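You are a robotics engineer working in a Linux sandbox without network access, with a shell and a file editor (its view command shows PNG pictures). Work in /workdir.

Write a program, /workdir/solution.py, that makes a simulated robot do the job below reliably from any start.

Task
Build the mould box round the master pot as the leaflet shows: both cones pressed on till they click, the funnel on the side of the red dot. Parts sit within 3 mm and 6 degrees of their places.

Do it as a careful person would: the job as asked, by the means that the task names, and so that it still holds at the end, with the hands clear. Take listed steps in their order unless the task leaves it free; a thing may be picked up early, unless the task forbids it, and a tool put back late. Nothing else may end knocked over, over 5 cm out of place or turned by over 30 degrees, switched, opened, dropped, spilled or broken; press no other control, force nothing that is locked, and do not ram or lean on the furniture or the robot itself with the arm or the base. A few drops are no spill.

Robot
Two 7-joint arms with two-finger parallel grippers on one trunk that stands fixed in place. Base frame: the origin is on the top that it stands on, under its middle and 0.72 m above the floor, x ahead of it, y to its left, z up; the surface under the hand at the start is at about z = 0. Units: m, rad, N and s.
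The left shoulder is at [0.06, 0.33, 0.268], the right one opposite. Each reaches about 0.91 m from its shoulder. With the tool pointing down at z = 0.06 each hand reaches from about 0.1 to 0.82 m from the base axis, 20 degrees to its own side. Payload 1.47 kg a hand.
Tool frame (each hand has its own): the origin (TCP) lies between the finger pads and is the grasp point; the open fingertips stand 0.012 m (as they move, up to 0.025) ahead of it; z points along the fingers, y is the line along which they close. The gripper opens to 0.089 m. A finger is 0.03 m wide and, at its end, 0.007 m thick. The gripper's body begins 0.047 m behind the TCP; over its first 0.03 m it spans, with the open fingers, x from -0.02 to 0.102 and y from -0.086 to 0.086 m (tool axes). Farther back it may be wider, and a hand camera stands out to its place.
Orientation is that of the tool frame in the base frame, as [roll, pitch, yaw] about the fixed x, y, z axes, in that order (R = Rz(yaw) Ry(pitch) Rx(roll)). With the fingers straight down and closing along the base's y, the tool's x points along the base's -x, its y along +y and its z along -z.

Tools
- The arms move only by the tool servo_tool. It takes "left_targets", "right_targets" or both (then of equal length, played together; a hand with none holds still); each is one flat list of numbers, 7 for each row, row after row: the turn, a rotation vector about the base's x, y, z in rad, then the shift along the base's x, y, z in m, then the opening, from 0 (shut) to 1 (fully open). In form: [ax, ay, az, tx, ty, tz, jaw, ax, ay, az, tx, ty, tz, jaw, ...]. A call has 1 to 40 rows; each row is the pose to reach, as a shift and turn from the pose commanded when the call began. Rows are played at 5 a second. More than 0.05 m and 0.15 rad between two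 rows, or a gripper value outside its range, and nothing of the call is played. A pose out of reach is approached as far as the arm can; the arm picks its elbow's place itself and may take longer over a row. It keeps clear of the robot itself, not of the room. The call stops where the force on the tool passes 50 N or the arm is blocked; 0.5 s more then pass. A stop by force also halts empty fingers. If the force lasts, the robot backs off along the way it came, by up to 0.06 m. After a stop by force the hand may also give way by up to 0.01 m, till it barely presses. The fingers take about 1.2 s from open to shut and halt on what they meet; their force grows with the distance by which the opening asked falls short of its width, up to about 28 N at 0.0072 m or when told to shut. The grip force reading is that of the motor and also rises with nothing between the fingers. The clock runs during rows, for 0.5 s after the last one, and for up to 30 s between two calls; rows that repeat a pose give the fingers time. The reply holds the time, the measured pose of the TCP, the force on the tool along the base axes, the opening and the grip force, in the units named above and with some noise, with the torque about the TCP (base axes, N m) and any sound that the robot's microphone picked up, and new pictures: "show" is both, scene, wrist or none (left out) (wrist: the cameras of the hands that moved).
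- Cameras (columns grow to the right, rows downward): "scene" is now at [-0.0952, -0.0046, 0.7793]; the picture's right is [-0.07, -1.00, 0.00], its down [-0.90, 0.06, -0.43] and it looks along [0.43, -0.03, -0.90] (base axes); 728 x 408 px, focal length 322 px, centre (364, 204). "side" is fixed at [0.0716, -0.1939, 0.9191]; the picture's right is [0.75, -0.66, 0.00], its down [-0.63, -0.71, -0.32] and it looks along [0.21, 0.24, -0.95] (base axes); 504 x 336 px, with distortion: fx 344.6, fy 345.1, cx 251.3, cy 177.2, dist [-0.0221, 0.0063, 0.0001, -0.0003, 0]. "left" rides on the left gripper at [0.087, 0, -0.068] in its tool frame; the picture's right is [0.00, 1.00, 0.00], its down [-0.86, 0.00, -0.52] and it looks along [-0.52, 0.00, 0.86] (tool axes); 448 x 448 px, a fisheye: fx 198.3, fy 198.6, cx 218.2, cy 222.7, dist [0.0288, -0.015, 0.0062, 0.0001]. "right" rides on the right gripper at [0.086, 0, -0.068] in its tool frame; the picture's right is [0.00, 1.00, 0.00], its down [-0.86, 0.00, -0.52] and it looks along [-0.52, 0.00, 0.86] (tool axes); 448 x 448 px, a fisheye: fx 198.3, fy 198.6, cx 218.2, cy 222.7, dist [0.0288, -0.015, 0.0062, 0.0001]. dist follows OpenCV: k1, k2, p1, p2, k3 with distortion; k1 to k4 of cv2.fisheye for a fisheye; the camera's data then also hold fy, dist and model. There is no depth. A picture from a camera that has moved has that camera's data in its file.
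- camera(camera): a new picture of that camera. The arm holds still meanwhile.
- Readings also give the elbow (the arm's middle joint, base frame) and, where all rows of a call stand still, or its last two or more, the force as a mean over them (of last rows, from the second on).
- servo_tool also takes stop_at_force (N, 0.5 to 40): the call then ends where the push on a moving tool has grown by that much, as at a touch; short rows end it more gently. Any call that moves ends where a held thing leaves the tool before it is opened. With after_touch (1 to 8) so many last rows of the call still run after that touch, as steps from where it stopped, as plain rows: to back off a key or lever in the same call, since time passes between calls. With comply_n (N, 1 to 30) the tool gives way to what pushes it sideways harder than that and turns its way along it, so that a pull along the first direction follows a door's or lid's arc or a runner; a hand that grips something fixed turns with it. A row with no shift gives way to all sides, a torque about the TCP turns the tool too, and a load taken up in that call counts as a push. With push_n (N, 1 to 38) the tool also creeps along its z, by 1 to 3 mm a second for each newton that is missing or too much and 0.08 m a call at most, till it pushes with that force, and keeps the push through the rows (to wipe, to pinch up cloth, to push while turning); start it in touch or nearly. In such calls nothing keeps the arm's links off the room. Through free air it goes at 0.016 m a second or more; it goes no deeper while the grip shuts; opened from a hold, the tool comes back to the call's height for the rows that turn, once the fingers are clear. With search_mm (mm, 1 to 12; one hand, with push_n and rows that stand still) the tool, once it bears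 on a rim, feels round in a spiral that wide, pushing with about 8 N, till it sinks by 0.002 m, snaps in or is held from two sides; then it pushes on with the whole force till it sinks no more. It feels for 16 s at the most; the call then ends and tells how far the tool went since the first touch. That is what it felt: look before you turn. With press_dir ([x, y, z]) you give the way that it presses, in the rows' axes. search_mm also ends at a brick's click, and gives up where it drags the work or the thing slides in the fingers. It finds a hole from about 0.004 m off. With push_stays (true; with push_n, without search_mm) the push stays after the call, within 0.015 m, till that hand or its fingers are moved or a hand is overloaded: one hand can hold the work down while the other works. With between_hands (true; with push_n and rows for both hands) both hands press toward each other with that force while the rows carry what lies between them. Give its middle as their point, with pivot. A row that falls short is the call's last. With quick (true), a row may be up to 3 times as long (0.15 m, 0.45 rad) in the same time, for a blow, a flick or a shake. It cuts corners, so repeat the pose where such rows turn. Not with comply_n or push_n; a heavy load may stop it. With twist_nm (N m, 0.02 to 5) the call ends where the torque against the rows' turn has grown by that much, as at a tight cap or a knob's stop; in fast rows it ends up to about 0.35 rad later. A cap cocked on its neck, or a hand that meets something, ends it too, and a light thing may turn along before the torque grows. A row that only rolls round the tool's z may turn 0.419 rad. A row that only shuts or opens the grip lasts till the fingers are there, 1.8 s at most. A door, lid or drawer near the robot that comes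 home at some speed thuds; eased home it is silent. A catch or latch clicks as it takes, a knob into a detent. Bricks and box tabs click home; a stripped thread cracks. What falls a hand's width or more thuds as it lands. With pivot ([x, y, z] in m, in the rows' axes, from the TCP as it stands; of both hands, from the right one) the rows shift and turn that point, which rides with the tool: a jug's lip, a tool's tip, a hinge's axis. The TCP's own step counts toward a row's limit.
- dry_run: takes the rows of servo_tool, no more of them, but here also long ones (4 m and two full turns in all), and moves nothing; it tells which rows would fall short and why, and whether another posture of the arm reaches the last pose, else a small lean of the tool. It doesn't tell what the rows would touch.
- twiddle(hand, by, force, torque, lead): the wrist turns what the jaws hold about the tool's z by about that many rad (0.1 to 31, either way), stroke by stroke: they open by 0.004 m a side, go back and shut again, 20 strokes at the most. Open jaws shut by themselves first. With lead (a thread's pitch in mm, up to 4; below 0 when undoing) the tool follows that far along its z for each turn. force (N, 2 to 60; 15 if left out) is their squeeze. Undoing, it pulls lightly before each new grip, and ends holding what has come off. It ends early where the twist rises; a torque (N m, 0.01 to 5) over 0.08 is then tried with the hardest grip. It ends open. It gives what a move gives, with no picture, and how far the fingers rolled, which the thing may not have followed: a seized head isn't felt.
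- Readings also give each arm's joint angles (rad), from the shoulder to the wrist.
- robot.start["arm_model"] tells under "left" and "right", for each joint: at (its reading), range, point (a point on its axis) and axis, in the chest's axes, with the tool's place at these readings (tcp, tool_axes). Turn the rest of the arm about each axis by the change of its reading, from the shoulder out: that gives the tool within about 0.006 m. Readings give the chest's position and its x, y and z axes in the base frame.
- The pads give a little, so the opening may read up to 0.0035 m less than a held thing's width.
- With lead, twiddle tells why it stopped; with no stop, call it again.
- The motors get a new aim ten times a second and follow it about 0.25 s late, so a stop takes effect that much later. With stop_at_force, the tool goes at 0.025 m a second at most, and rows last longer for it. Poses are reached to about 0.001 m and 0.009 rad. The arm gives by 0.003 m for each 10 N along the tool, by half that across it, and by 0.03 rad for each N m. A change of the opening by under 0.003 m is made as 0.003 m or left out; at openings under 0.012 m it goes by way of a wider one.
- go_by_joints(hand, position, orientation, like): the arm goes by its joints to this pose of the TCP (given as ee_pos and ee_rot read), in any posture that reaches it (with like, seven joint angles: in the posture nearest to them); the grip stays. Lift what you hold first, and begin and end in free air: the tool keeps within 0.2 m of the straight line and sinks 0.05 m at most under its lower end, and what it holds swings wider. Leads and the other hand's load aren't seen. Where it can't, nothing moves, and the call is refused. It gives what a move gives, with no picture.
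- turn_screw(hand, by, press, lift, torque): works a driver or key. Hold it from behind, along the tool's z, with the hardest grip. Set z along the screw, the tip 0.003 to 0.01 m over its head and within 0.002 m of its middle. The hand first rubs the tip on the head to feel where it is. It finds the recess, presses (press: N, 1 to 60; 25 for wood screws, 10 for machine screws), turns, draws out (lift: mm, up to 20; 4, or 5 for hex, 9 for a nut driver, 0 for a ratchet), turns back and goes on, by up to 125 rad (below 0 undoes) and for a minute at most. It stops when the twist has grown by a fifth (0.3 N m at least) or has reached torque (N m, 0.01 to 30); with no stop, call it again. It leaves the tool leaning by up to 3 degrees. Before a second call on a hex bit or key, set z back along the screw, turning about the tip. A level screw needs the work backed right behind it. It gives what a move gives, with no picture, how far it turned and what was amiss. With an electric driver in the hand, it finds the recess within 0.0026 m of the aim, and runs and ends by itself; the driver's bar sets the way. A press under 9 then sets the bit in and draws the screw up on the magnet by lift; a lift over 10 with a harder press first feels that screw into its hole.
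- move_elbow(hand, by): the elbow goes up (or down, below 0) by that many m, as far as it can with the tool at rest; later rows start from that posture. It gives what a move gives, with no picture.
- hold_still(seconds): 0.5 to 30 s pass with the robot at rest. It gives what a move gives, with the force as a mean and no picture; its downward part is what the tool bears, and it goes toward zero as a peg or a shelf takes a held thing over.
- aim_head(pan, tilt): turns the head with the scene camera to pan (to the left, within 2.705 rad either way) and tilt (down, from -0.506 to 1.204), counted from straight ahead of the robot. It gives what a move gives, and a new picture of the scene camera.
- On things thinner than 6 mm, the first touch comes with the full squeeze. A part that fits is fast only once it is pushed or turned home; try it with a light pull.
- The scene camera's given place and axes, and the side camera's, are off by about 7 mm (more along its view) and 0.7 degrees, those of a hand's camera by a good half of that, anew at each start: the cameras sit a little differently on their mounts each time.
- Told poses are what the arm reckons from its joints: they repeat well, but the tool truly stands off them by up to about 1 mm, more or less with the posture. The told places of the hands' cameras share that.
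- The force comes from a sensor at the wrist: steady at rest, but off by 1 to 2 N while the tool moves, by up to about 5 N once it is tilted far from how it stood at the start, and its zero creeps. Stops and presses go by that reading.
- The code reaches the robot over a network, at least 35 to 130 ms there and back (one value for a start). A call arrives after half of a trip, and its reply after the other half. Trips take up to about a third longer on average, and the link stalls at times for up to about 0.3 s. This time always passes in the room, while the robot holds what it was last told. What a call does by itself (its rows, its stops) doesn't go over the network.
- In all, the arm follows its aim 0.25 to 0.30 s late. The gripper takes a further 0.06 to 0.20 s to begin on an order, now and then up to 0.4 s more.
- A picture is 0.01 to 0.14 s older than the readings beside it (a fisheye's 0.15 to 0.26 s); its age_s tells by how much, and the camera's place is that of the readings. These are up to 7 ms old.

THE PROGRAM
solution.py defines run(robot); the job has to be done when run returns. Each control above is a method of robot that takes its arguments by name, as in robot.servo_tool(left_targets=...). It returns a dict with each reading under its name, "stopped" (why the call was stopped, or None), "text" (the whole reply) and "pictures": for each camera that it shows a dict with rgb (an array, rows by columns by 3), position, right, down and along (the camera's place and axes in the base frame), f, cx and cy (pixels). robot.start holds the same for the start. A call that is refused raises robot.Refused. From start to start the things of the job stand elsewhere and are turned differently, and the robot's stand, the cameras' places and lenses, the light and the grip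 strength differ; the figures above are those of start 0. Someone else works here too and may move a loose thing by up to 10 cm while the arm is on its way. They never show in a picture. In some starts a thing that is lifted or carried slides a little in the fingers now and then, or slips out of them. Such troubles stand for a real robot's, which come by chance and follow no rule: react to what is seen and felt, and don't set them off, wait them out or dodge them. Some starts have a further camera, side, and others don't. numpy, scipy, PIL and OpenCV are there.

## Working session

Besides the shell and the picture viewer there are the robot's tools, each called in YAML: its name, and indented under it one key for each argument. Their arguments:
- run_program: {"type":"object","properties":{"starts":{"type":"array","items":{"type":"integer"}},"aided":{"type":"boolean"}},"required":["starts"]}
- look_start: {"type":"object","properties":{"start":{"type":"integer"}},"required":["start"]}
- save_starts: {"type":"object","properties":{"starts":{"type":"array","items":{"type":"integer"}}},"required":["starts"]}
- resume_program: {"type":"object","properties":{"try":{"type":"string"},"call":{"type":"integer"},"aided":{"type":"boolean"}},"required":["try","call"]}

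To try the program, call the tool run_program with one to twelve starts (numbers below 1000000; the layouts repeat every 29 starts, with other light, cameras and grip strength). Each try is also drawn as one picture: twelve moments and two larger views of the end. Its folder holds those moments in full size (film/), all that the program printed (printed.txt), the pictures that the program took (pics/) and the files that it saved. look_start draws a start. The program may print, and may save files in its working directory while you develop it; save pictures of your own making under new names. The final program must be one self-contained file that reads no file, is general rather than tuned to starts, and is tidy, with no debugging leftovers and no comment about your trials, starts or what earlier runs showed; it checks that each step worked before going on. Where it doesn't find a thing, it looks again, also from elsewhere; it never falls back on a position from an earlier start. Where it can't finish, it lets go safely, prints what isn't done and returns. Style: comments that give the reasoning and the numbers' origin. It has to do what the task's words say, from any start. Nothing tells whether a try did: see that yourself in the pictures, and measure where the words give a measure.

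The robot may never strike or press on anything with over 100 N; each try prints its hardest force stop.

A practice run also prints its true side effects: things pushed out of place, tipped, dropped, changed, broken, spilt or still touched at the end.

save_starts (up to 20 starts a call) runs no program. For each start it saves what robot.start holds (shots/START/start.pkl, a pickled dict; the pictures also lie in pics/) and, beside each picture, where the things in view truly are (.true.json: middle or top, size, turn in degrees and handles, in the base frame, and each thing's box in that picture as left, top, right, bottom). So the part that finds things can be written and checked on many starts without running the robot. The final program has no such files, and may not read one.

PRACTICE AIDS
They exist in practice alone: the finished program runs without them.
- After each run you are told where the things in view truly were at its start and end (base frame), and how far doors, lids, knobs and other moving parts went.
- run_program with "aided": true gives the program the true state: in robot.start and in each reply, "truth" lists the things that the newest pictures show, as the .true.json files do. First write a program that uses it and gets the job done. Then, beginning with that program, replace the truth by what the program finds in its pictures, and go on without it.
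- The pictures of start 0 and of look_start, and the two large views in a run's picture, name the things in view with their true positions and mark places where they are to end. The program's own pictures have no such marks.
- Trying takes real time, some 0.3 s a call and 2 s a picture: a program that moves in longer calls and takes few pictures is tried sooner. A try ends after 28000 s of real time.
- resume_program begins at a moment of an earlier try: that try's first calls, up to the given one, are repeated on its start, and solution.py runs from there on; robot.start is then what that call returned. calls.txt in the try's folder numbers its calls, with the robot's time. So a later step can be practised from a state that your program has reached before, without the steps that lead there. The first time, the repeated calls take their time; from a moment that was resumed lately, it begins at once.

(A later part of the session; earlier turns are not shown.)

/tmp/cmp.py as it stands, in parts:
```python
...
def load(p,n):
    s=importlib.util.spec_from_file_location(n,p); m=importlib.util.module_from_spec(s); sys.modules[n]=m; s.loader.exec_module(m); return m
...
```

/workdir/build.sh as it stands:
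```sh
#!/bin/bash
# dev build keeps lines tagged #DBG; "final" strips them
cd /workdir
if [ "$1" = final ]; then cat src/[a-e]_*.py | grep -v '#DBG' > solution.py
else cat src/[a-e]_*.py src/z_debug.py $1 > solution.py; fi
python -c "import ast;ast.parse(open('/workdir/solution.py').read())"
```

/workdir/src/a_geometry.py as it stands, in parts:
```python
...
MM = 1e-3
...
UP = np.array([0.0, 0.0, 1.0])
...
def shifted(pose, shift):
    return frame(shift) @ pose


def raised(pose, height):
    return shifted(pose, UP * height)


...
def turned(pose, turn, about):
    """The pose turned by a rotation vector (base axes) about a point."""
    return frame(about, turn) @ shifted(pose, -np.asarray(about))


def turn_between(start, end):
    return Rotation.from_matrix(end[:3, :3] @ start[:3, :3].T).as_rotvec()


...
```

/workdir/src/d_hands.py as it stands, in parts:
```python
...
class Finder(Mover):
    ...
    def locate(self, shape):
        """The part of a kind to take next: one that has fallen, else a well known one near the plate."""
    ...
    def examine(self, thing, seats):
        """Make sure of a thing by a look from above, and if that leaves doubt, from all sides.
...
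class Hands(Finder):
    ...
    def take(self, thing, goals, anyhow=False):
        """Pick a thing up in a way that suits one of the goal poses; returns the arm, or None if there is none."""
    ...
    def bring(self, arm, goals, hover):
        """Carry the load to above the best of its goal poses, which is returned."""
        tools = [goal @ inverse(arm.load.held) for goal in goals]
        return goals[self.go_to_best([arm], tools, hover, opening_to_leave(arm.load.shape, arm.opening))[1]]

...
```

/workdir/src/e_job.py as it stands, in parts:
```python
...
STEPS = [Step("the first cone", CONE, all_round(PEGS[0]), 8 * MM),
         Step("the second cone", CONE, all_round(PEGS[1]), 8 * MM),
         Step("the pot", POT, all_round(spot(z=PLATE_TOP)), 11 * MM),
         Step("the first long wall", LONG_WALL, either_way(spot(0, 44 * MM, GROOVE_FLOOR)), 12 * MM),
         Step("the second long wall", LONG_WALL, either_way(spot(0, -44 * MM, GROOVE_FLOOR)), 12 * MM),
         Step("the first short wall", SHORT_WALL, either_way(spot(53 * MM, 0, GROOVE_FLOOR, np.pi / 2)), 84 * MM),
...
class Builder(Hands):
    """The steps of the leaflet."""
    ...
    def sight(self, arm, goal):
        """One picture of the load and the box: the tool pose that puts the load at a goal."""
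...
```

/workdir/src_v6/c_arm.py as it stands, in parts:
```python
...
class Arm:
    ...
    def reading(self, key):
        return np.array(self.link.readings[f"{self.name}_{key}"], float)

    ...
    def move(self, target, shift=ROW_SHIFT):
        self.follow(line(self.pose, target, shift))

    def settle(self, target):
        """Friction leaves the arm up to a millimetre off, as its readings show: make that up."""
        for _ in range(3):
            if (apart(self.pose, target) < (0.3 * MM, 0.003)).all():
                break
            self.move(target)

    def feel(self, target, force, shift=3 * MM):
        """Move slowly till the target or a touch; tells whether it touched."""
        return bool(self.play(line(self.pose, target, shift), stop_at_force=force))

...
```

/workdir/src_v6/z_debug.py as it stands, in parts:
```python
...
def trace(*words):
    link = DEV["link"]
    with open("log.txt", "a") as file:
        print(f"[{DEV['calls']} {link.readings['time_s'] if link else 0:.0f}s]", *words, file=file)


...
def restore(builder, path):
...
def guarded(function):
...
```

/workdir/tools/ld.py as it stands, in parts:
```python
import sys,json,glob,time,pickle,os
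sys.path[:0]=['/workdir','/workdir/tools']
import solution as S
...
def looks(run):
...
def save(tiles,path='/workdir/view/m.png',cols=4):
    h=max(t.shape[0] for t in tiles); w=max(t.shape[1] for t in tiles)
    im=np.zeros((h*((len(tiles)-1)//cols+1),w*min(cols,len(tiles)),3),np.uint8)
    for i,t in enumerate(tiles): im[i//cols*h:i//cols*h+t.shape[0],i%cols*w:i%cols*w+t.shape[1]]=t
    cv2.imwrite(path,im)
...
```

run_program:
  starts: [135,137,21,50]
  aided: true

```text
start 135: the program ran to its end; ended at 597 s after 435 calls; force stops 0; side effects: none; picture: runs/050_start135/film.png
truly, at the start (base frame, m): master pot middle [0.097, 0.071, 0.024], turned -16.0 degrees; long wall middle [0.207, 0.315, 0.046], turned -90.0 degrees; short wall middle [0.317, 0.315, 0.046], turned -90.0 degrees; long wall middle [0.262, 0.315, 0.046], turned -90.0 degrees; short wall middle [0.372, 0.315, 0.046], turned -90.0 degrees; pouring bridge middle [0.393, -0.016, 0.012], turned 48.0 degrees; weight pin middle [0.105, -0.107, 0.01], turned 59.0 degrees; small funnel middle [0.137, 0.167, 0.021], turned -18.0 degrees; register cone middle [0.381, -0.136, 0.007], turned -36.0 degrees; register cone middle [0.283, -0.226, 0.007], turned -149.0 degrees; mould box leaflet middle [0.568, 0.131, 0.128], turned -91.0 degrees
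truly, at the end (base frame, m): master pot middle [0.288, 0.1, 0.04], turned -46.0 degrees; long wall middle [0.243, 0.1, 0.046], turned -90.0 degrees; short wall middle [0.287, 0.047, 0.046], turned -180.0 degrees; long wall middle [0.331, 0.1, 0.046], turned 90.0 degrees; short wall middle [0.287, 0.153, 0.046], turned 0.0 degrees; pouring bridge middle [0.288, 0.1, 0.084], turned -90.0 degrees; weight pin middle [0.288, 0.099, 0.094], turned 170.0 degrees; small funnel middle [0.288, 0.064, 0.104], turned -46.0 degrees; register cone middle [0.314, 0.064, 0.026], turned -43.0 degrees; register cone middle [0.26, 0.136, 0.026], turned 120.0 degrees; spiral plate middle [0.246, -0.798, 0.013], turned -100.0 degrees
The mould box is built.
finished, real 551s

start 137: the program ran to its end; ended at 755 s after 576 calls; force stops 0; side effects: none; picture: runs/050_start137/film.png
truly, at the start (base frame, m): master pot middle [0.428, 0.037, 0.024], turned -35.0 degrees; long wall middle [0.207, 0.215, 0.046], turned -90.0 degrees; short wall middle [0.317, 0.215, 0.046], turned -90.0 degrees; long wall middle [0.262, 0.215, 0.046], turned -90.0 degrees; short wall middle [0.372, 0.215, 0.046], turned -90.0 degrees; pouring bridge middle [0.168, -0.322, 0.012], turned -90.0 degrees; weight pin middle [0.115, 0.032, 0.01], turned -46.0 degrees; small funnel middle [0.177, -0.167, 0.021], turned 4.0 degrees; register cone middle [0.153, 0.18, 0.007], turned 146.0 degrees; register cone middle [0.446, -0.047, 0.007], turned 152.0 degrees; mould box leaflet middle [0.58, 0.009, 0.128], turned -90.0 degrees
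truly, at the end (base frame, m): master pot middle [0.287, 0.0, 0.04], turned -24.0 degrees; long wall middle [0.243, 0.0, 0.046], turned -90.0 degrees; short wall middle [0.287, -0.053, 0.046], turned -180.0 degrees; long wall middle [0.331, 0.0, 0.046], turned -90.0 degrees; short wall middle [0.287, 0.053, 0.046], turned -180.0 degrees; pouring bridge middle [0.288, 0.001, 0.084], turned -90.0 degrees; weight pin middle [0.288, 0.0, 0.094], turned -126.0 degrees; small funnel middle [0.287, -0.035, 0.104], turned 7.0 degrees; register cone middle [0.26, 0.036, 0.026], turned -42.0 degrees; register cone middle [0.314, -0.036, 0.026], turned -49.0 degrees; spiral plate middle [0.246, -0.898, 0.013], turned -100.0 degrees
The mould box is built.
finished, real 685s

start 21: the program ran to its end; ended at 857 s after 608 calls; force stops 0; side effects: none; picture: runs/050_start21/film.png
truly, at the start (base frame, m): master pot middle [0.428, 0.037, 0.024], turned -35.0 degrees; long wall middle [0.207, 0.215, 0.046], turned -90.0 degrees; short wall middle [0.317, 0.215, 0.046], turned -90.0 degrees; long wall middle [0.262, 0.215, 0.046], turned -90.0 degrees; short wall middle [0.372, 0.215, 0.046], turned -90.0 degrees; pouring bridge middle [0.168, -0.322, 0.012], turned -90.0 degrees; weight pin middle [0.115, 0.032, 0.01], turned -46.0 degrees; small funnel middle [0.177, -0.167, 0.021], turned 4.0 degrees; register cone middle [0.153, 0.18, 0.007], turned 146.0 degrees; register cone middle [0.446, -0.047, 0.007], turned 152.0 degrees; mould box leaflet middle [0.58, 0.009, 0.128], turned -90.0 degrees
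truly, at the end (base frame, m): master pot middle [0.286, 0.0, 0.04], turned -24.0 degrees; long wall middle [0.243, 0.0, 0.046], turned -90.0 degrees; short wall middle [0.287, -0.053, 0.046], turned -180.0 degrees; long wall middle [0.331, 0.0, 0.046], turned -90.0 degrees; short wall middle [0.287, 0.053, 0.046], turned -180.0 degrees; pouring bridge middle [0.287, 0.001, 0.084], turned -90.0 degrees; weight pin middle [0.287, 0.001, 0.094], turned -126.0 degrees; small funnel middle [0.287, -0.034, 0.104], turned 2.0 degrees; register cone middle [0.26, 0.036, 0.026], turned -45.0 degrees; register cone middle [0.314, -0.036, 0.026], turned -83.0 degrees; spiral plate middle [0.246, -0.898, 0.013], turned -100.0 degrees
The mould box is built.
finished, real 771s

start 50: the program ran to its end; ended at 822 s after 599 calls; force stops 0; side effects: none; picture: runs/050_start50/film.png
truly, at the start (base frame, m): master pot middle [0.428, 0.037, 0.024], turned -35.0 degrees; long wall middle [0.207, 0.215, 0.046], turned -90.0 degrees; short wall middle [0.317, 0.215, 0.046], turned -90.0 degrees; long wall middle [0.262, 0.215, 0.046], turned -90.0 degrees; short wall middle [0.372, 0.215, 0.046], turned -90.0 degrees; pouring bridge middle [0.168, -0.322, 0.012], turned -90.0 degrees; weight pin middle [0.115, 0.032, 0.01], turned -46.0 degrees; small funnel middle [0.177, -0.167, 0.021], turned 4.0 degrees; register cone middle [0.153, 0.18, 0.007], turned 146.0 degrees; register cone middle [0.446, -0.047, 0.007], turned 152.0 degrees; mould box leaflet middle [0.58, 0.009, 0.128], turned -90.0 degrees
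truly, at the end (base frame, m): master pot middle [0.287, 0.0, 0.04], turned -26.0 degrees; long wall middle [0.243, 0.0, 0.046], turned -90.0 degrees; short wall middle [0.287, -0.053, 0.046], turned 180.0 degrees; long wall middle [0.331, 0.0, 0.046], turned -90.0 degrees; short wall middle [0.287, 0.053, 0.046], turned 180.0 degrees; pouring bridge middle [0.287, 0.001, 0.084], turned -90.0 degrees; weight pin middle [0.286, 0.001, 0.094], turned -124.0 degrees; small funnel middle [0.287, -0.034, 0.104], turned -2.0 degrees; register cone middle [0.26, 0.036, 0.026], turned -36.0 degrees; register cone middle [0.314, -0.036, 0.026], turned -42.0 degrees; spiral plate middle [0.246, -0.898, 0.013], turned -100.0 degrees
The mould box is built.
finished, real 750s
```

```bash
cd /workdir; for s in 137 21 50; do echo == $s; grep -vE "fit (sure|plate)|route vias|dry:|park" runs/050_start$s/log.txt | sed -n '/===== the bridge/,/===== the weight/p' | grep -E "plan|picks|TROUBLE|gripped|put down|WAYOUT|reply" | cut -c1-200; done; echo; grep -E "TROUBLE|EARLY|CAUGHT|WAYOUT" runs/050_start135/log.txt runs/048_start*/log.txt | grep -v -E "start13[457]/" | cut -c1-160
```

```text
== 137
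[354 441s]    reply: stopped in row 29 (right hand): the arm was blocked (arm near the robot's body); the commanded pose is now the measured one {}
[358 446s]    26 picks
[390 492s] no plan: refused 12
[390 492s]    714 picks
[404 507s] plan right pick [ 169 -258   39] h-90 t45 open 50 place [ 425 -257   39] h-75 t45 refused 2
[414 525s] gripped 34.3 of 34; off [-0.3  0.3  0.5] F [0.2 0.3 0.3]
[418 532s] put down [-0.1  0.2 -0.3]
[431 553s]    220 picks
[433 553s] plan right pick [ 440 -320   31] h104 t0 open 50 place [287   0 103] h90 t0 refused 0
[444 570s] gripped 34.1 of 34; off [-0.5 -0.4 -0.1] F [0.1 0.5 0.9]
== 21
[370 474s]    16 picks
[386 522s] no plan: refused 10
[386 522s]    614 picks
[395 536s] plan right pick [ 168 -261   40] h-90 t45 open 50 place [ 424 -261   40] h-75 t45 refused 1
[396 543s]    reply: stopped in row 31 (right hand): the arm was blocked (arm near the robot's body); the commanded pose is now the measured one {}
[396 543s] TROUBLE the right arm did not get there (stopped in row 31 (right hand): the arm was blocked (arm near the robot's body); the commanded pose is now the measured one)
[399 545s]    16 picks
[409 578s] no plan: refused 10
[409 578s]    614 picks
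[426 594s] plan right pick [ 168 -271   37] h-90 t45 open 50 place [ 427 -270   37] h-75 t45 refused 3
[434 611s] gripped 34.0 of 34; off [ 0.1 -0.2 -0.4] F [0.3 0.5 0.2]
[438 618s] put down [ 0.7  0.1 -0.3]
[451 641s]    220 picks
[453 641s] plan right pick [ 440 -320   31] h105 t0 open 50 place [287   0 103] h90 t-0 refused 0
[464 658s] gripped 34.0 of 34; off [-0.7  0.2 -0.1] F [0.2 0.5 0.4]
== 50
[363 459s]    14 picks
[376 493s] no plan: refused 8
[376 493s]    602 picks
[385 508s] plan right pick [ 168 -261   40] h-90 t45 open 50 place [ 425 -261   40] h-75 t45 refused 1
[386 516s]    reply: stopped in row 31 (right hand): the arm was blocked (arm near the robot's body); the commanded pose is now the measured one {}
[386 516s] TROUBLE the right arm did not get there (stopped in row 31 (right hand): the arm was blocked (arm near the robot's body); the commanded pose is now the measured one)
[389 517s]    14 picks
[395 539s] no plan: refused 8
[395 539s]    602 picks
[413 554s] plan right pick [ 168 -271   37] h-90 t45 open 50 place [ 427 -270   37] h-75 t45 refused 3
[423 572s] gripped 33.9 of 34; off [-0.1  0.2  0.1] F [ 0.1 -0.4 -1.5]
[427 580s] put down [ 0.7 -0.1 -0. ]
[440 603s]    220 picks
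[442 603s] plan right pick [ 440 -321   31] h104 t0 open 50 place [287   0 103] h90 t-0 refused 0
[453 620s] gripped 33.9 of 34; off [ 0.1 -0.   0. ] F [-0.8  0.3 -0.6]

runs/048_start114/log.txt:[223 326s] TROUBLE it slipped
runs/048_start114/log.txt:[283 404s] CAUGHT LONG_WALL [-0.2  1.7 13.8]
runs/048_start114/log.txt:[291 412s] CAUGHT LONG_WALL [0.6 0.4 4.7]
runs/048_start114/log.txt:[299 419s] CAUGHT LONG_WALL [-0.2 -2.8 12.9]
runs/048_start114/log.txt:[307 426s] CAUGHT LONG_WALL [-0.  -2.2 23.9]
runs/048_start114/log.txt:[308 427s] TROUBLE misfit it hangs lower than it seems to
runs/048_start114/log.txt:[328 454s] TROUBLE misfit it has shifted in the fingers
runs/048_start114/log.txt:[349 482s] TROUBLE it has shifted in the fingers
runs/048_start114/log.txt:[356 492s] EARLY [ 0.4 -0.3  2.9]
runs/048_start114/log.txt:[514 715s] TROUBLE it slipped
runs/048_start114/log.txt:[559 778s] CAUGHT SHORT_WALL [-0.5 -0.4  8.9]
runs/048_start125/log.txt:[409 511s] CAUGHT PIN [ 0.3  0.6 31.9]
runs/048_start125/log.txt:[416 518s] CAUGHT PIN [ 1.4 -0.4 31.7]
runs/048_start131/log.txt:[238 354s] CAUGHT LONG_WALL [0.3 0.8 6.4]
runs/048_start131/log.txt:[246 362s] CAUGHT LONG_WALL [ 0.8 -0.7  7.4]
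runs/048_start131/log.txt:[358 503s] CAUGHT SHORT_WALL [0.8 0.1 7. ]
runs/048_start132/log.txt:[184 250s] TROUBLE it slipped
runs/048_start132/log.txt:[228 310s] CAUGHT LONG_WALL [ 0.1 -0.   9.8]
runs/048_start132/log.txt:[236 317s] CAUGHT LONG_WALL [ 0.2 -0.9 10. ]
runs/048_start132/log.txt:[244 324s] CAUGHT LONG_WALL [0.7 2.4 8.5]
runs/048_start132/log.txt:[252 332s] CAUGHT LONG_WALL [1.4 0.8 9.1]
runs/048_start132/log.txt:[260 339s] CAUGHT LONG_WALL [-0.8  0.2 10.1]
runs/048_start132/log.txt:[261 339s] TROUBLE misfit it would not go in
runs/048_start133/log.txt:[247 356s] CAUGHT LONG_WALL [0.1 1.1 8.5]
runs/048_start133/log.txt:[255 364s] CAUGHT LONG_WALL [ 0.7 -1.3  6.5]
runs/048_start133/log.txt:[263 372s] CAUGHT LONG_WALL [-0.   1.9 12.4]
runs/048_start133/log.txt:[271 379s] CAUGHT LONG_WALL [ 1.   1.  12.7]
runs/048_start133/log.txt:[279 386s] CAUGHT LONG_WALL [-1.   0.5 13.1]
runs/048_start133/log.txt:[280 387s] TROUBLE misfit it would not go in
runs/048_start133/log.txt:[304 417s] CAUGHT LONG_WALL [ 0.6  0.1 10.7]
runs/048_start133/log.txt:[312 425s] CAUGHT LONG_WALL [ 1.  -1.4  5.8]
runs/048_start133/log.txt:[320 432s] CAUGHT LONG_WALL [1.1 1.  9.8]
runs/048_start133/log.txt:[328 440s] CAUGHT LONG_WALL [ 1.3 -0.3 12. ]
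runs/048_start133/log.txt:[336 447s] CAUGHT LONG_WALL [-0.8 -0.2 12.4]
runs/048_start133/log.txt:[337 448s] TROUBLE misfit it would not go in
runs/048_start136/log.txt:[433 595s] CAUGHT PIN [ 0.1 -0.3 31.4]
runs/048_start136/log.txt:[440 603s] CAUGHT PIN [ 1.5  1.3 31.2]
runs/048_start138/log.txt:[272 364s] TROUBLE it slipped
runs/048_start138/log.txt:[288 379s] TROUBLE it slipped
runs/048_start138/log.txt:[374 493s] TROUBLE it slipped
runs/048_start138/log.txt:[443 582s] TROUBLE it slipped
runs/048_start138/log.txt:[479 657s] TROUBLE it slipped
runs/048_start85/log.txt:[458 609s] CAUGHT FUNNEL [-0.1 -0.4 10.4]
runs/048_start85/log.txt:[465 616s] CAUGHT FUNNEL [-1.1  1.  12.2]
runs/048_start85/log.txt:[472 624s] CAUGHT FUNNEL [ 0.9 -1.5 10.3]
```

```bash
cd /workdir && for s in 133 132 131; do echo == $s; grep -vE "fit (sure|plate)|route vias|dry:|park|map" runs/048_start$s/log.txt | sed -n '/===== the first long/,/===== the first short/p' | cut -c1-170; done
```

```text
== 133
[185 277s] ===== the first long wall
[185 277s]    308 picks
[191 290s] plan left pick [311 365  86] h90 t0 open 22 place [381 150  86] h90 t0 refused 0
[194 297s]    fit found: x [ 1.   0.7 -0.  -3.8 -0.6  3.3] swell 0.0 merit 0.84 n 118
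[201 306s] gripped 5.9 of 6; off [-0.4  0.1  0.6] F [ 0.  -0.3 -0.4]
[206 312s]    fit held: x [ 1.4  0.2 -0.4  2.7  0.1 -4.  -0. ] swell -0.1 merit 0.76 n 105
[209 314s]    fit held: x [ 1.6  0.3 -0.5  0.5  0.7 -4.  -0. ] swell -0.1 merit 0.75 n 105
[213 320s] DEPTH LONG_WALL 3 N [-0.1  0.5  0.2]
[222 328s]    fit seated: x [ 0.6 -0.3 -0.1 35.  -6.1  5.6] swell -0.2 merit 0.75 n 200
[222 328s]    foot [ 0.6 -0.7 -0.6  0.6  0.1  0.3] 2
[222 328s] CHECKPOINT built4 real 361s
[222 328s] ===== the second long wall
[222 328s]    312 picks
[224 328s] plan left pick [257 396  86] h90 t-15 open 22 place [293 181  86] h90 t-15 refused 0
[227 333s]    fit found: x [-0.1  0.8 -0.  -4.1 -0.   4.3] swell -0.0 merit 0.85 n 109
[234 343s] gripped 5.9 of 6; off [-0.1 -0.3  0.3] F [-0.7  0.2  0. ]
[239 348s]    fit held: x [ 0.5  0.4 -0.9 -1.2 -0.5 -0.1 -0. ] swell -0.2 merit 0.80 n 95
[242 350s]    fit held: x [ 0.7  0.4 -1.2 -0.6 -0.6 -0.2 -0. ] swell -0.1 merit 0.77 n 95
[246 354s] DEPTH LONG_WALL 3 N [ 0.1  0.4 10.7]
[247 356s] DEPTH LONG_WALL 10 N [0.1 1.1 8.5]
[247 356s] CAUGHT LONG_WALL [0.1 1.1 8.5]
[250 358s]    fit SLID: x [ 1.2  0.4 -0.2 -1.5 -1.8 -0.2 -3.8] swell -0.2 merit 0.76 n 95
[250 358s]    fit held: x [ 1.2  0.4 -0.2 -1.5 -1.8 -0.2 -3.8] swell -0.2 merit 0.76 n 95
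[254 362s] DEPTH LONG_WALL 3 N [ 0.5  0.6 12. ]
[255 364s] DEPTH LONG_WALL 10 N [0.7 0.2 6.5]
[255 364s] CAUGHT LONG_WALL [ 0.7 -1.3  6.5]
[258 365s]    fit SLID: x [ 0.7 -0.1 -0.1  2.1 -2.6  0.5 -5.9] swell -0.5 merit 0.62 n 96
[258 365s]    fit held: x [ 0.7 -0.1 -0.1  2.1 -2.6  0.5 -5.9] swell -0.5 merit 0.62 n 96
[262 371s] DEPTH LONG_WALL 3 N [-0.2  0.3 12.4]
[263 372s] DEPTH LONG_WALL 10 N [-0.   0.4 12.4]
[263 372s] CAUGHT LONG_WALL [-0.   1.9 12.4]
[266 374s]    fit held: x [ 0.5 -0.  -0.8  0.5 -2.3  0.4 -0. ] swell -0.6 merit 0.65 n 96
[270 378s] DEPTH LONG_WALL 3 N [ 0.   0.3 13.6]
[271 379s] DEPTH LONG_WALL 10 N [-0.2  0.9 12.7]
[271 379s] CAUGHT LONG_WALL [ 1.   1.  12.7]
[274 381s]    fit held: x [ 0.5 -0.3 -0.7 10.3 -1.2  1.5 -0. ] swell -0.4 merit 0.67 n 98
[278 385s] DEPTH LONG_WALL 3 N [ 0.3  0.7 13.2]
[279 386s] DEPTH LONG_WALL 10 N [ 0.2  0.5 13.1]
[279 386s] CAUGHT LONG_WALL [-1.   0.5 13.1]
[280 387s] TROUBLE misfit it would not go in
[284 396s] regrip [ 0.2 -0.8  2.3]
[291 403s] gripped 5.9 of 6; off [-0.4 -0.4  0.3] F [-0.6  0.   0.4]
[296 409s]    fit held: x [ 0.6 -0.1 -0.4  6.5 -0.5  6.6 -0. ] swell -0.2 merit 0.78 n 96
[299 412s]    fit held: x [ 0.9 -0.1 -0.9  7.3 -0.8  6.5 -0. ] swell -0.2 merit 0.78 n 95
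[303 416s] DEPTH LONG_WALL 3 N [ 0.4 -0.3 12.2]
[304 417s] DEPTH LONG_WALL 10 N [ 0.6  0.1 10.7]
[304 417s] CAUGHT LONG_WALL [ 0.6  0.1 10.7]
[307 419s]    fit held: x [ 0.3 -0.1 -2.   6.6 -1.3  6.5 -0. ] swell -0.2 merit 0.76 n 95
[311 423s] DEPTH LONG_WALL 3 N [-0.1 -0.9 11.6]
[312 425s] DEPTH LONG_WALL 10 N [1.  0.1 5.8]
[312 425s] CAUGHT LONG_WALL [ 1.  -1.4  5.8]
[315 427s]    fit SLID: x [ 0.6  0.  -0.1  2.8 -2.2  7.9 -6.6] swell -0.3 merit 0.66 n 95
[315 427s]    fit held: x [ 0.6  0.  -0.1  2.8 -2.2  7.9 -6.6] swell -0.3 merit 0.66 n 95
[319 431s] DEPTH LONG_WALL 3 N [ 0.5 -0.2 11.1]
[320 432s] DEPTH LONG_WALL 10 N [ 1.1 -0.5  9.8]
[320 432s] CAUGHT LONG_WALL [1.1 1.  9.8]
[323 434s]    fit held: x [ 0.7 -0.1 -2.2  3.5 -2.2 -0.2 -0. ] swell -0.5 merit 0.67 n 95
[327 438s] DEPTH LONG_WALL 3 N [ 0.1 -1.  12.9]
[328 440s] DEPTH LONG_WALL 10 N [ 0.1 -0.3 12. ]
[328 440s] CAUGHT LONG_WALL [ 1.3 -0.3 12. ]
[331 441s]    fit held: x [ 0.6 -0.4 -2.5 13.4 -1.6 -0.2 -0. ] swell -0.4 merit 0.69 n 91
[335 445s] DEPTH LONG_WALL 3 N [ 0.5 -0.1 12.4]
[336 447s] DEPTH LONG_WALL 10 N [ 0.4 -0.2 12.4]
[336 447s] CAUGHT LONG_WALL [-0.8 -0.2 12.4]
[337 448s] TROUBLE misfit it would not go in
[341 456s] regrip [ 0.7 -1.2  2.9]
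[349 465s] gripped 5.9 of 6; off [-0.8 -0.7 -0.3] F [-0.8 -0.3  0.1]
[354 471s]    fit held: x [ 5.4  0.5 -1.8 -2.5 -0.7 -2.7 -0. ] swell -0.1 merit 0.81 n 95
[357 474s]    fit held: x [ 5.3  0.5 -1.8 -3.  -0.9 -2.3 -0. ] swell -0.2 merit 0.78 n 96
[361 479s] DEPTH LONG_WALL 3 N [-0.3  0.3  0.5]
[370 486s]    fit seated: x [  1.1  -0.2  -0.2  37.  -10.7   1.9] swell -0.1 merit 0.79 n 176
[370 486s]    foot [ 1.1 -0.3 -0.9  1.1 -0.   0.6] 2
[370 486s] CHECKPOINT built5 real 562s
[370 486s] ===== the first short wall
== 132
[169 230s] ===== the first long wall
[169 230s]    308 picks
[171 230s] plan right pick [262 237  86] h90 t0 open 22 place [331  22  86] h90 t0 refused 0
[174 238s]    fit found: x [-0.1  0.6 -0.1 -2.   0.2 -4.6] swell 0.0 merit 0.83 n 98
[181 247s] gripped 6.0 of 6; off [-0.2 -0.2 -0. ] F [0.  0.2 0.5]
[184 250s]    reply: stopped in row 6 (right hand): the held thing left the tool; the commanded pose is now the measured one {'heard': 'thud'}
[184 250s] TROUBLE it slipped
[203 275s]    tumbled: [0.7  0.56 0.14 0.15 0.15 0.15 0.15 0.13] [262.  247.1  11. ] yaw-89.3 lean9.5
[203 275s]    fit tumbled: x [ -1.6  -2.4  -3.7 -59.2   4.5   2.7] swell -0.2 merit 0.70 n 409
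[203 275s]    280 picks
[205 275s] plan right pick [273 239  94] h90 t0 open 22 place [331  34  86] h90 t6 refused 0
[208 288s]    fit found: x [-0.1  0.6  0.1  5.7 -1.   0.2] swell 0.0 merit 0.85 n 94
[215 297s] gripped 6.0 of 6; off [-0.3  0.4 -0.2] F [-1.5  0.2  0.3]
[220 302s]    fit held: x [ 1.   0.4  0.8  3.3 -0.3 -3.2  0. ] swell -0.3 merit 0.62 n 74
[223 305s]    fit held: x [ 1.1  0.4  0.9  3.8 -0.2 -2.6  0. ] swell -0.2 merit 0.73 n 73
[227 309s] DEPTH LONG_WALL 3 N [-0.3  0.1 12. ]
[228 310s] DEPTH LONG_WALL 10 N [ 0.1 -0.   9.8]
[228 310s] CAUGHT LONG_WALL [ 0.1 -0.   9.8]
[231 312s]    fit held: x [ 1.4  0.4  0.2  4.2 -0.4 -1.5  0. ] swell -0.4 merit 0.68 n 71
[235 316s] DEPTH LONG_WALL 3 N [-0.1  0.2 10.6]
[236 317s] DEPTH LONG_WALL 10 N [ 0.2  0.6 10. ]
[236 317s] CAUGHT LONG_WALL [ 0.2 -0.9 10. ]
[239 319s]    fit held: x [ 1.4  0.4  1.2  2.4 -0.3 -1.8  0. ] swell -0.3 merit 0.70 n 76
[243 323s] DEPTH LONG_WALL 3 N [-0.1  0.3  8.8]
[244 324s] DEPTH LONG_WALL 10 N [0.7 0.9 8.5]
[244 324s] CAUGHT LONG_WALL [0.7 2.4 8.5]
[247 326s]    fit held: x [ 1.5  0.5  1.4  2.4 -0.3 -2.8  0. ] swell -0.3 merit 0.69 n 74
[251 330s] DEPTH LONG_WALL 3 N [-0.   0.5  9.2]
[252 332s] DEPTH LONG_WALL 10 N [0.2 0.8 9.1]
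[252 332s] CAUGHT LONG_WALL [1.4 0.8 9.1]
[255 333s]    fit held: x [ 1.5  0.4  0.1  5.6 -0.4 -2.5  0. ] swell -0.4 merit 0.66 n 70
[259 337s] DEPTH LONG_WALL 3 N [ 0.2 -0.3 10.3]
[260 339s] DEPTH LONG_WALL 10 N [ 0.4  0.2 10.1]
[260 339s] CAUGHT LONG_WALL [-0.8  0.2 10.1]
[261 339s] TROUBLE misfit it would not go in
[265 348s] regrip [ 0.7 -0.6  8.5]
[272 355s] gripped 6.0 of 6; off [-0.5  0.6 -0.3] F [ 0.3  0.1 -0.1]
[277 361s]    fit held: x [-2.2  0.5 -0.3  2.4  0.1 -3.6 -0. ] swell -0.1 merit 0.67 n 71
[280 363s]    fit held: x [-2.2  0.4 -0.4  3.2 -0.1 -2.8 -0. ] swell -0.1 merit 0.69 n 72
[284 368s] DEPTH LONG_WALL 3 N [0.9 0.6 0.3]
[293 375s]    fit seated: x [-0.3 -1.  -0.6 31.8 -0.6 -6.4] swell -0.0 merit 0.72 n 183
[293 375s]    foot [-0.3 -0.5 -0.7 -0.3 -1.4 -0.6] 2
[293 375s] CHECKPOINT built4 real 457s
[293 375s] ===== the second long wall
[293 375s]    312 picks
[295 375s] plan right pick [207 211  86] h90 t0 open 22 place [243  -4  86] h90 t0 refused 0
[298 382s]    fit found: x [-0.1  0.7 -0.3  2.4  1.1 -2.2] swell -0.0 merit 0.79 n 94
[305 392s] gripped 6.0 of 6; off [-0.7 -0.1 -0.5] F [ 0.   0.2 -0.1]
[310 397s]    fit held: x [ 0.5  0.6  0.9 -0.9 -0.3 -0.7  0. ] swell 0.1 merit 0.67 n 75
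[313 399s]    fit held: x [ 0.6  0.7  1.2 -2.2 -0.4 -1.4  0. ] swell 0.2 merit 0.70 n 76
[317 404s] DEPTH LONG_WALL 3 N [-0.1  0.1 -1.2]
[326 411s]    fit seated: x [  0.3   1.4  -0.9 -27.5  -0.7  -4.9] swell -0.1 merit 0.69 n 183
[326 411s]    foot [ 0.3  1.7 -0.9  0.3  1.  -0.8] 2
[326 411s] CHECKPOINT built5 real 499s
[326 411s] ===== the first short wall
== 131
[213 325s] ===== the first long wall
[213 325s]    308 picks
[215 325s] plan right pick [262 283  86] h90 t20 open 22 place [330  68  86] h90 t20 refused 0
[218 331s]    fit found: x [ 0.8 -1.3 -0.  -4.3  0.1 -5.9] swell 0.1 merit 0.75 n 98
[225 340s] gripped 5.9 of 6; off [-0.3  0.4  0.4] F [ 0.8  0.1 -0.1]
[230 346s]    fit SLID: x [-2.7 -0.3 -0.5 -0.8  0.3  8.6 22.1] swell -0.1 merit 0.61 n 86
[230 346s]    fit held: x [-2.7 -0.3 -0.5 -0.8  0.3  8.6 22.1] swell -0.1 merit 0.61 n 86
[233 348s]    fit held: x [-0.4  0.2  0.1 -2.9 -0.2 -0.9  0. ] swell -0.0 merit 0.68 n 87
[237 353s] DEPTH LONG_WALL 3 N [0.1 0.7 6.7]
[238 354s] DEPTH LONG_WALL 10 N [0.3 0.8 6.4]
[238 354s] CAUGHT LONG_WALL [0.3 0.8 6.4]
[241 356s]    fit held: x [ 1.6  0.   0.1 -0.6 -0.  -0.1 -0. ] swell -0.0 merit 0.67 n 85
[245 360s] DEPTH LONG_WALL 3 N [-0.1 -0.7  9. ]
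[246 362s] DEPTH LONG_WALL 10 N [0.8 0.8 7.4]
[246 362s] CAUGHT LONG_WALL [ 0.8 -0.7  7.4]
[249 364s]    fit held: x [-0.3 -0.  -0.3  1.8 -0.2 -0.6 -0. ] swell -0.0 merit 0.67 n 87
[253 368s] DEPTH LONG_WALL 3 N [0.2 0.2 7.1]
[254 370s] DEPTH LONG_WALL 10 N [ 0.5 -1.5  1.5]
[263 377s]    fit seated: x [-0.9 -1.9 -0.3 23.8  1.8  1.9] swell -0.1 merit 0.73 n 182
[263 377s]    foot [-0.9 -2.  -0.2 -0.9 -1.7 -0.5] 2
[263 377s] CHECKPOINT built4 real 427s
[263 377s] ===== the second long wall
[263 377s]    312 picks
[269 391s] plan left pick [207 255  85] h-90 t-30 open 22 place [242  40  85] h-90 t-30 refused 0
[272 398s]    fit found: x [ 0.1 -0.4  0.1 -1.1  1.4  3.4] swell -0.1 merit 0.73 n 108
[279 407s] gripped 5.9 of 6; off [ 0.1 -0.1 -0.3] F [0.1 0.1 0. ]
[284 412s]    fit held: x [ 0.4 -0.5 -1.1 -0.1 -1.6  7.  -0. ] swell -0.1 merit 0.70 n 105
[287 414s]    fit held: x [ 0.3 -0.6 -0.9 -0.8 -1.3  9.5 -0. ] swell -0.1 merit 0.68 n 103
[291 419s] DEPTH LONG_WALL 3 N [-0.  -0.4  1.6]
[300 427s]    fit seated: x [ -0.8   0.9  -0.7 -41.1   3.3   2.4] swell 0.0 merit 0.82 n 169
[300 427s]    foot [-0.8  0.7 -0.5 -0.8  1.  -0.9] 2
[300 427s] CHECKPOINT built5 real 475s
[300 427s] ===== the first short wall
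```

```bash
cd /workdir && cat /tmp/d.py; cat /tmp/c.py
```

```text
import glob,re,sys,collections,numpy as np
for run in ('034','035','036','043','044','047','048','049','050','051','052'):
    C=collections.defaultdict(collections.Counter); plans=collections.defaultdict(collections.Counter)
    for d in sorted(glob.glob(f'runs/{run}_start*')):
        ev=[];pl=None
        for l in open(d+'/log.txt'):
            m=re.search(r'plan (\w+) pick.*place \[(.*?)\] h(\S+) t(\S+)',l)
            if m: ev=[];pl=(m[1][0],abs(int(m[3])),abs(int(m[4])))
            m=re.search(r'DEPTH (\w+) (\d+) N \[(.*?)\]',l)
            if m: ev.append((m[1],int(m[2]),float(m[3].split()[2])))
            if 'fit seated' in l and ev:
                k='clean' if ev[0][2]<=4 else 'firm' if len(ev)==2 and ev[1][1]==10 else 'caught'
                C[ev[0][0]][k]+=1; plans[ev[0][0]][pl]+=1; ev=[]
    if C:
        print(run,{k:dict(C[k]) for k in ('LONG_WALL','SHORT_WALL')})
        print('    ',dict(plans['SHORT_WALL']),dict(plans['LONG_WALL']))
import glob,re,collections
H=collections.defaultdict(list)
for d in sorted(glob.glob('runs/03[3-6]_start*')+glob.glob('runs/043_start*')):
    n=0;hd=None
    for l in open(d+'/log.txt'):
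        m=re.search(r'plan \w+ .*place .*h(\S+) t(\S+)',l)
        if m: n=0;hd=m[2]
        m=re.search(r'CAUGHT (\w+)',l)
        if m: n+=1;part=m[1]
        if 'fit seated' in l:
            if n: H[part].append((d[5:].replace('_start','/'),n,hd))
            n=0
print(len(glob.glob('runs/03[3-6]_start*')+glob.glob('runs/043_start*')))
for k,v in H.items(): print(k,v)
```

```bash
cd /workdir && ls runs/048_start133/pics | tail -8; grep -E "fit plate" runs/048_start133/log.txt | sed -n 7,24p | cut -c1-150; ls runs/048_start133 | grep -E "fit_0(209|239|242|299|357)"
```

```text
583_left.json
583_left.png
588_left.json
588_left.png
592_left.json
592_left.png
596_left.json
596_left.png
[206 312s]    fit plate: x [ 0.2  0.3  0.4  1.1 -5.1  3.5] swell -0.1 merit 0.90 n 182
[209 314s]    fit plate: x [ 0.   0.2  0.5  0.  -5.   3.4] swell -0.1 merit 0.89 n 170
[239 348s]    fit plate: x [-0.4  0.4  0.5 -0.9 -4.9  4.3] swell -0.1 merit 0.81 n 129
[242 350s]    fit plate: x [-0.1  0.1 -0.  -1.3 -4.6  3.9] swell 0.1 merit 0.84 n 115
[250 358s]    fit plate: x [-0.3  0.4 -0.1 -0.9 -4.   4. ] swell 0.1 merit 0.86 n 113
[258 365s]    fit plate: x [-0.4  0.5 -0.1 -1.3 -3.5  4.9] swell 0.1 merit 0.85 n 110
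[266 374s]    fit plate: x [-0.4  0.4  0.  -0.1 -2.9  4.8] swell 0.1 merit 0.82 n 104
[274 381s]    fit plate: x [-0.4  0.4 -0.2 -1.2 -2.8  5.3] swell 0.1 merit 0.83 n 104
[296 409s]    fit plate: x [-0.3  0.5  0.1 -1.7 -4.5  3.9] swell -0.0 merit 0.86 n 132
[299 412s]    fit plate: x [-0.2  0.2 -0.3 -1.6 -3.2  4.9] swell 0.1 merit 0.85 n 115
[307 419s]    fit plate: x [ 0.2  0.1 -0.1 -1.6 -4.8  3.6] swell 0.1 merit 0.86 n 115
[315 427s]    fit plate: x [-0.4  0.4  0.1 -0.8 -5.2  5.3] swell 0.1 merit 0.87 n 116
[323 434s]    fit plate: x [-0.3  0.5 -0.1 -0.6 -2.2  5.2] swell 0.1 merit 0.90 n 105
[331 441s]    fit plate: x [-0.3  0.3 -0.2 -0.5 -3.3  5.4] swell 0.1 merit 0.85 n 105
[354 471s]    fit plate: x [-0.2  0.3  0.  -1.3 -5.   4.9] swell 0.0 merit 0.89 n 129
[357 474s]    fit plate: x [-0.3  0.4  0.1 -2.8 -4.2  5.3] swell 0.0 merit 0.84 n 119
[387 507s]    fit plate: x [-0.  -0.3 -0.2 -0.5 -1.8  4.8] swell -0.0 merit 0.69 n 144
[390 509s]    fit plate: x [-0.  -0.6 -0.3  0.2 -1.5  5.7] swell 0.1 merit 0.66 n 142
fit_0209_016_held.jpg
fit_0239_020_held.jpg
fit_0242_021_held.jpg
fit_0299_029_held.jpg
fit_0357_036_held.jpg
```

```bash
cd /workdir && cat > /tmp/v2.py <<'EOF'
import sys
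sys.path[:0]=['/workdir','/workdir/tools']
from ld import *
run='048_start133'
L=looks(run); t=[]
for c in (209,242,299,357,250,274):
    im=cv2.imread(L[c]['png'])[20:380,70:370]; im=cv2.resize(im,None,fx=2,fy=2,interpolation=cv2.INTER_CUBIC); cv2.putText(im,f'{run[-3:]} {c}',(5,20),0,0.6,(0,255,255),2); t.append(im)
save(t,cols=3)
EOF
python3 /tmp/v2.py; python3 /tmp/d.py
```

```text
034 {'LONG_WALL': {'clean': 14, 'firm': 8, 'caught': 2}, 'SHORT_WALL': {'clean': 16, 'firm': 5, 'caught': 12}}
     {None: 33} {None: 24}
035 {'LONG_WALL': {'clean': 16, 'caught': 2, 'firm': 3}, 'SHORT_WALL': {'firm': 7, 'clean': 12, 'caught': 1}}
     {None: 20} {None: 21}
036 {'LONG_WALL': {'clean': 14, 'firm': 7, 'caught': 3}, 'SHORT_WALL': {'clean': 14, 'firm': 8, 'caught': 2}}
     {None: 24} {None: 24}
043 {'LONG_WALL': {'clean': 19, 'firm': 5, 'caught': 1}, 'SHORT_WALL': {'firm': 10, 'clean': 14}}
     {('r', 0, 0): 7, ('l', 0, 0): 15, ('r', 180, 0): 1, ('l', 180, 0): 1} {('r', 90, 0): 10, ('r', 90, 20): 4, ('l', 90, 30): 5, ('l', 90, 0): 2, ('l', 90, 15): 2, ('l', 90, 20): 1, ('l', 90, 5): 1}
044 {'LONG_WALL': {'clean': 15, 'firm': 5, 'caught': 2}, 'SHORT_WALL': {'firm': 5, 'clean': 17}}
     {('l', 0, 0): 13, ('r', 0, 0): 6, ('r', 180, 0): 3} {('l', 90, 0): 10, ('l', 90, 15): 2, ('r', 90, 0): 10}
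047 {'LONG_WALL': {'clean': 16, 'firm': 5, 'caught': 1}, 'SHORT_WALL': {'clean': 11, 'caught': 6, 'firm': 5}}
     {('l', 0, 0): 15, ('r', 0, 0): 7} {('r', 90, 20): 5, ('l', 90, 30): 6, ('r', 90, 0): 8, ('l', 90, 20): 1, ('l', 90, 0): 1, ('l', 90, 15): 1}
048 {'LONG_WALL': {'clean': 11, 'firm': 6, 'caught': 3}, 'SHORT_WALL': {'clean': 13, 'caught': 2, 'firm': 5}}
     {('l', 0, 0): 11, ('r', 0, 0): 5, ('r', 180, 0): 4} {('r', 90, 0): 10, ('r', 90, 20): 3, ('l', 90, 30): 3, ('r', 90, 6): 1, ('l', 90, 0): 1, ('l', 90, 15): 2}
050 {'LONG_WALL': {'firm': 1, 'clean': 5, 'caught': 2}, 'SHORT_WALL': {'clean': 5, 'firm': 3}}
     {('l', 0, 0): 2, ('r', 0, 0): 4, ('r', 180, 0): 2} {('l', 90, 20): 1, ('l', 90, 30): 1, ('r', 90, 0): 6}
```

View /workdir/view/m.png

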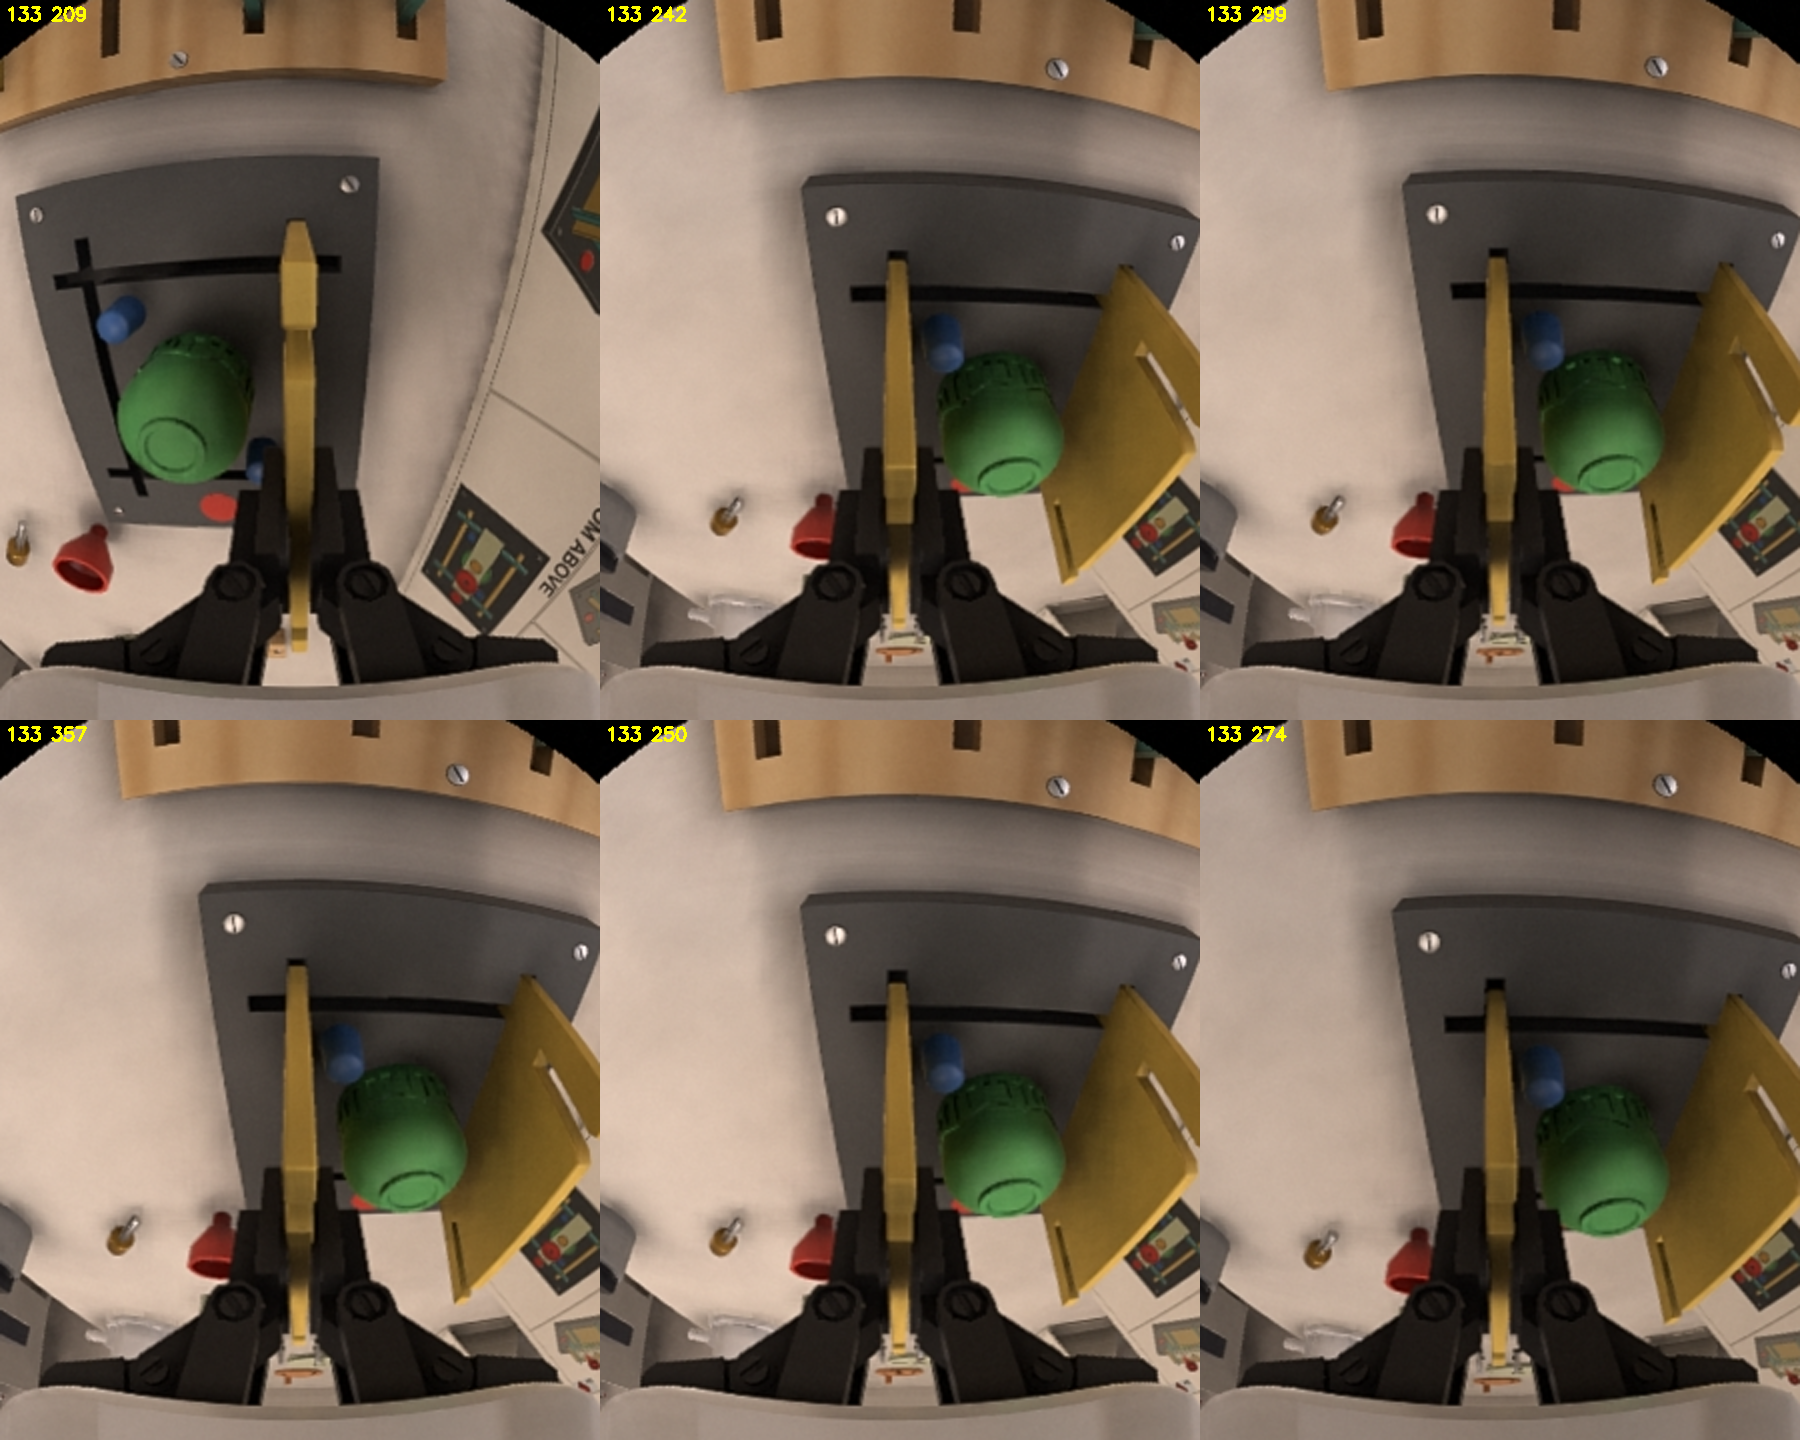

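```bash
cd /workdir && f=$(ls shots/*/pics/*scene.true.json | head -1); python3 -c "
import json,sys
d=json.load(open('$f'))
for t in (d['things'] if isinstance(d,dict) else d):
    if 'wall' in t['name'] or 'plate' in t['name']: print(t)
print([k for k in d] if isinstance(d,dict) else '')
"; ls exp
```

```text
{'name': 'long wall', 'centre': [0.257, 0.215, 0.046], 'size': [0.14, 0.006, 0.084], 'yaw': -90.0, 'tilt': 0, 'foot_top_z': [0.004, 0.088], 'box': [233, 195, 297, 213]}
{'name': 'short wall', 'centre': [0.367, 0.215, 0.046], 'size': [0.122, 0.006, 0.084], 'yaw': -90.0, 'tilt': 0, 'foot_top_z': [0.004, 0.088], 'box': [241, 157, 295, 176]}
{'name': 'long wall', 'centre': [0.312, 0.215, 0.046], 'size': [0.14, 0.006, 0.084], 'yaw': -90.0, 'tilt': 0, 'foot_top_z': [0.004, 0.088], 'box': [235, 175, 298, 194]}
{'name': 'short wall', 'centre': [0.422, 0.215, 0.046], 'size': [0.122, 0.006, 0.084], 'yaw': -90.0, 'tilt': 0, 'foot_top_z': [0.004, 0.088], 'box': [243, 139, 296, 159]}
['time_s', 'things']
e1.py
e2.py
e3.py
e4.py
e5.py
e6.py
e7.py
e8.py
e9.py
full.py
m1.py
peek.py
plan.py
press.py
r1.py
r2.py
r3.py
r4.py
r5.py
regrip.py
room.py
```

```bash
cd /workdir && cat > exp/w1.py <<'EOF'
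def run(robot):
    b = Builder(robot)
    restore(b, "/workdir/runs/048_start133/state_built4.pkl")
    step = STEPS[4]
    goals = [b.bench.plate @ s for s in step.seats]
    thing = b.examine(b.locate(step.shape), goals)
    arm = b.take(thing, goals)
    entry = step.entry
    goal = b.bring(arm, goals, entry + 16 * MM)
    arm.feel(raised(b.sight(arm, goal), entry + 4 * MM), 3, 5 * MM)
    tool = b.sight(arm, goal)
    middle = goal[:3, 3]
    for along, across, yaw in [(0, 0, 0), (1, 0, 0), (2, 0, 0), (-1, 0, 0), (-2, 0, 0), (0, .7, 0), (0, -.7, 0), (0, 1.4, 0), (0, -1.4, 0),
                               (0, 0, 8), (0, 0, -8), (0, 0, 16), (0, 0, -16), (0, 0, 0)]:
        aim = shifted(tool, along * MM * np.cross(tool[:3, 1], UP) + across * MM * tool[:3, 1])
        aim = turned(aim, UP * yaw * 1e-3, middle)
        arm.settle(raised(aim, entry + 3 * MM))
        err = (arm.pose - aim)[:2, 3] * 1000, turn_between(aim, arm.pose) * 1000
        f0, t0 = arm.reading("force"), arm.reading("ft_torque")
        arm.feel(raised(aim, 2 * MM), 3, 1 * MM)
        f, t = arm.reading("force") - f0, arm.reading("ft_torque") - t0
        trace("TRY", along, across, yaw, "err", np.round(err[0], 1), np.round(err[1]), "end", np.round((arm.pose - aim)[:3, 3] * 1000, 1), "F", np.round(f, 1), "T", np.round(t, 3), "r", np.round(np.array([-t[1], t[0]]) / max(f[2], .5) * 1000))
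        arm.move(raised(aim, entry + 4 * MM), 0.01)
    b.sight(arm, goal)
run = guarded(run)
EOF
./build.sh exp/w1.py; grep -n "CHECKPOINT built4" runs/048_start133/log.txt
```

```text
96:[222 328s] CHECKPOINT built4 real 361s
```

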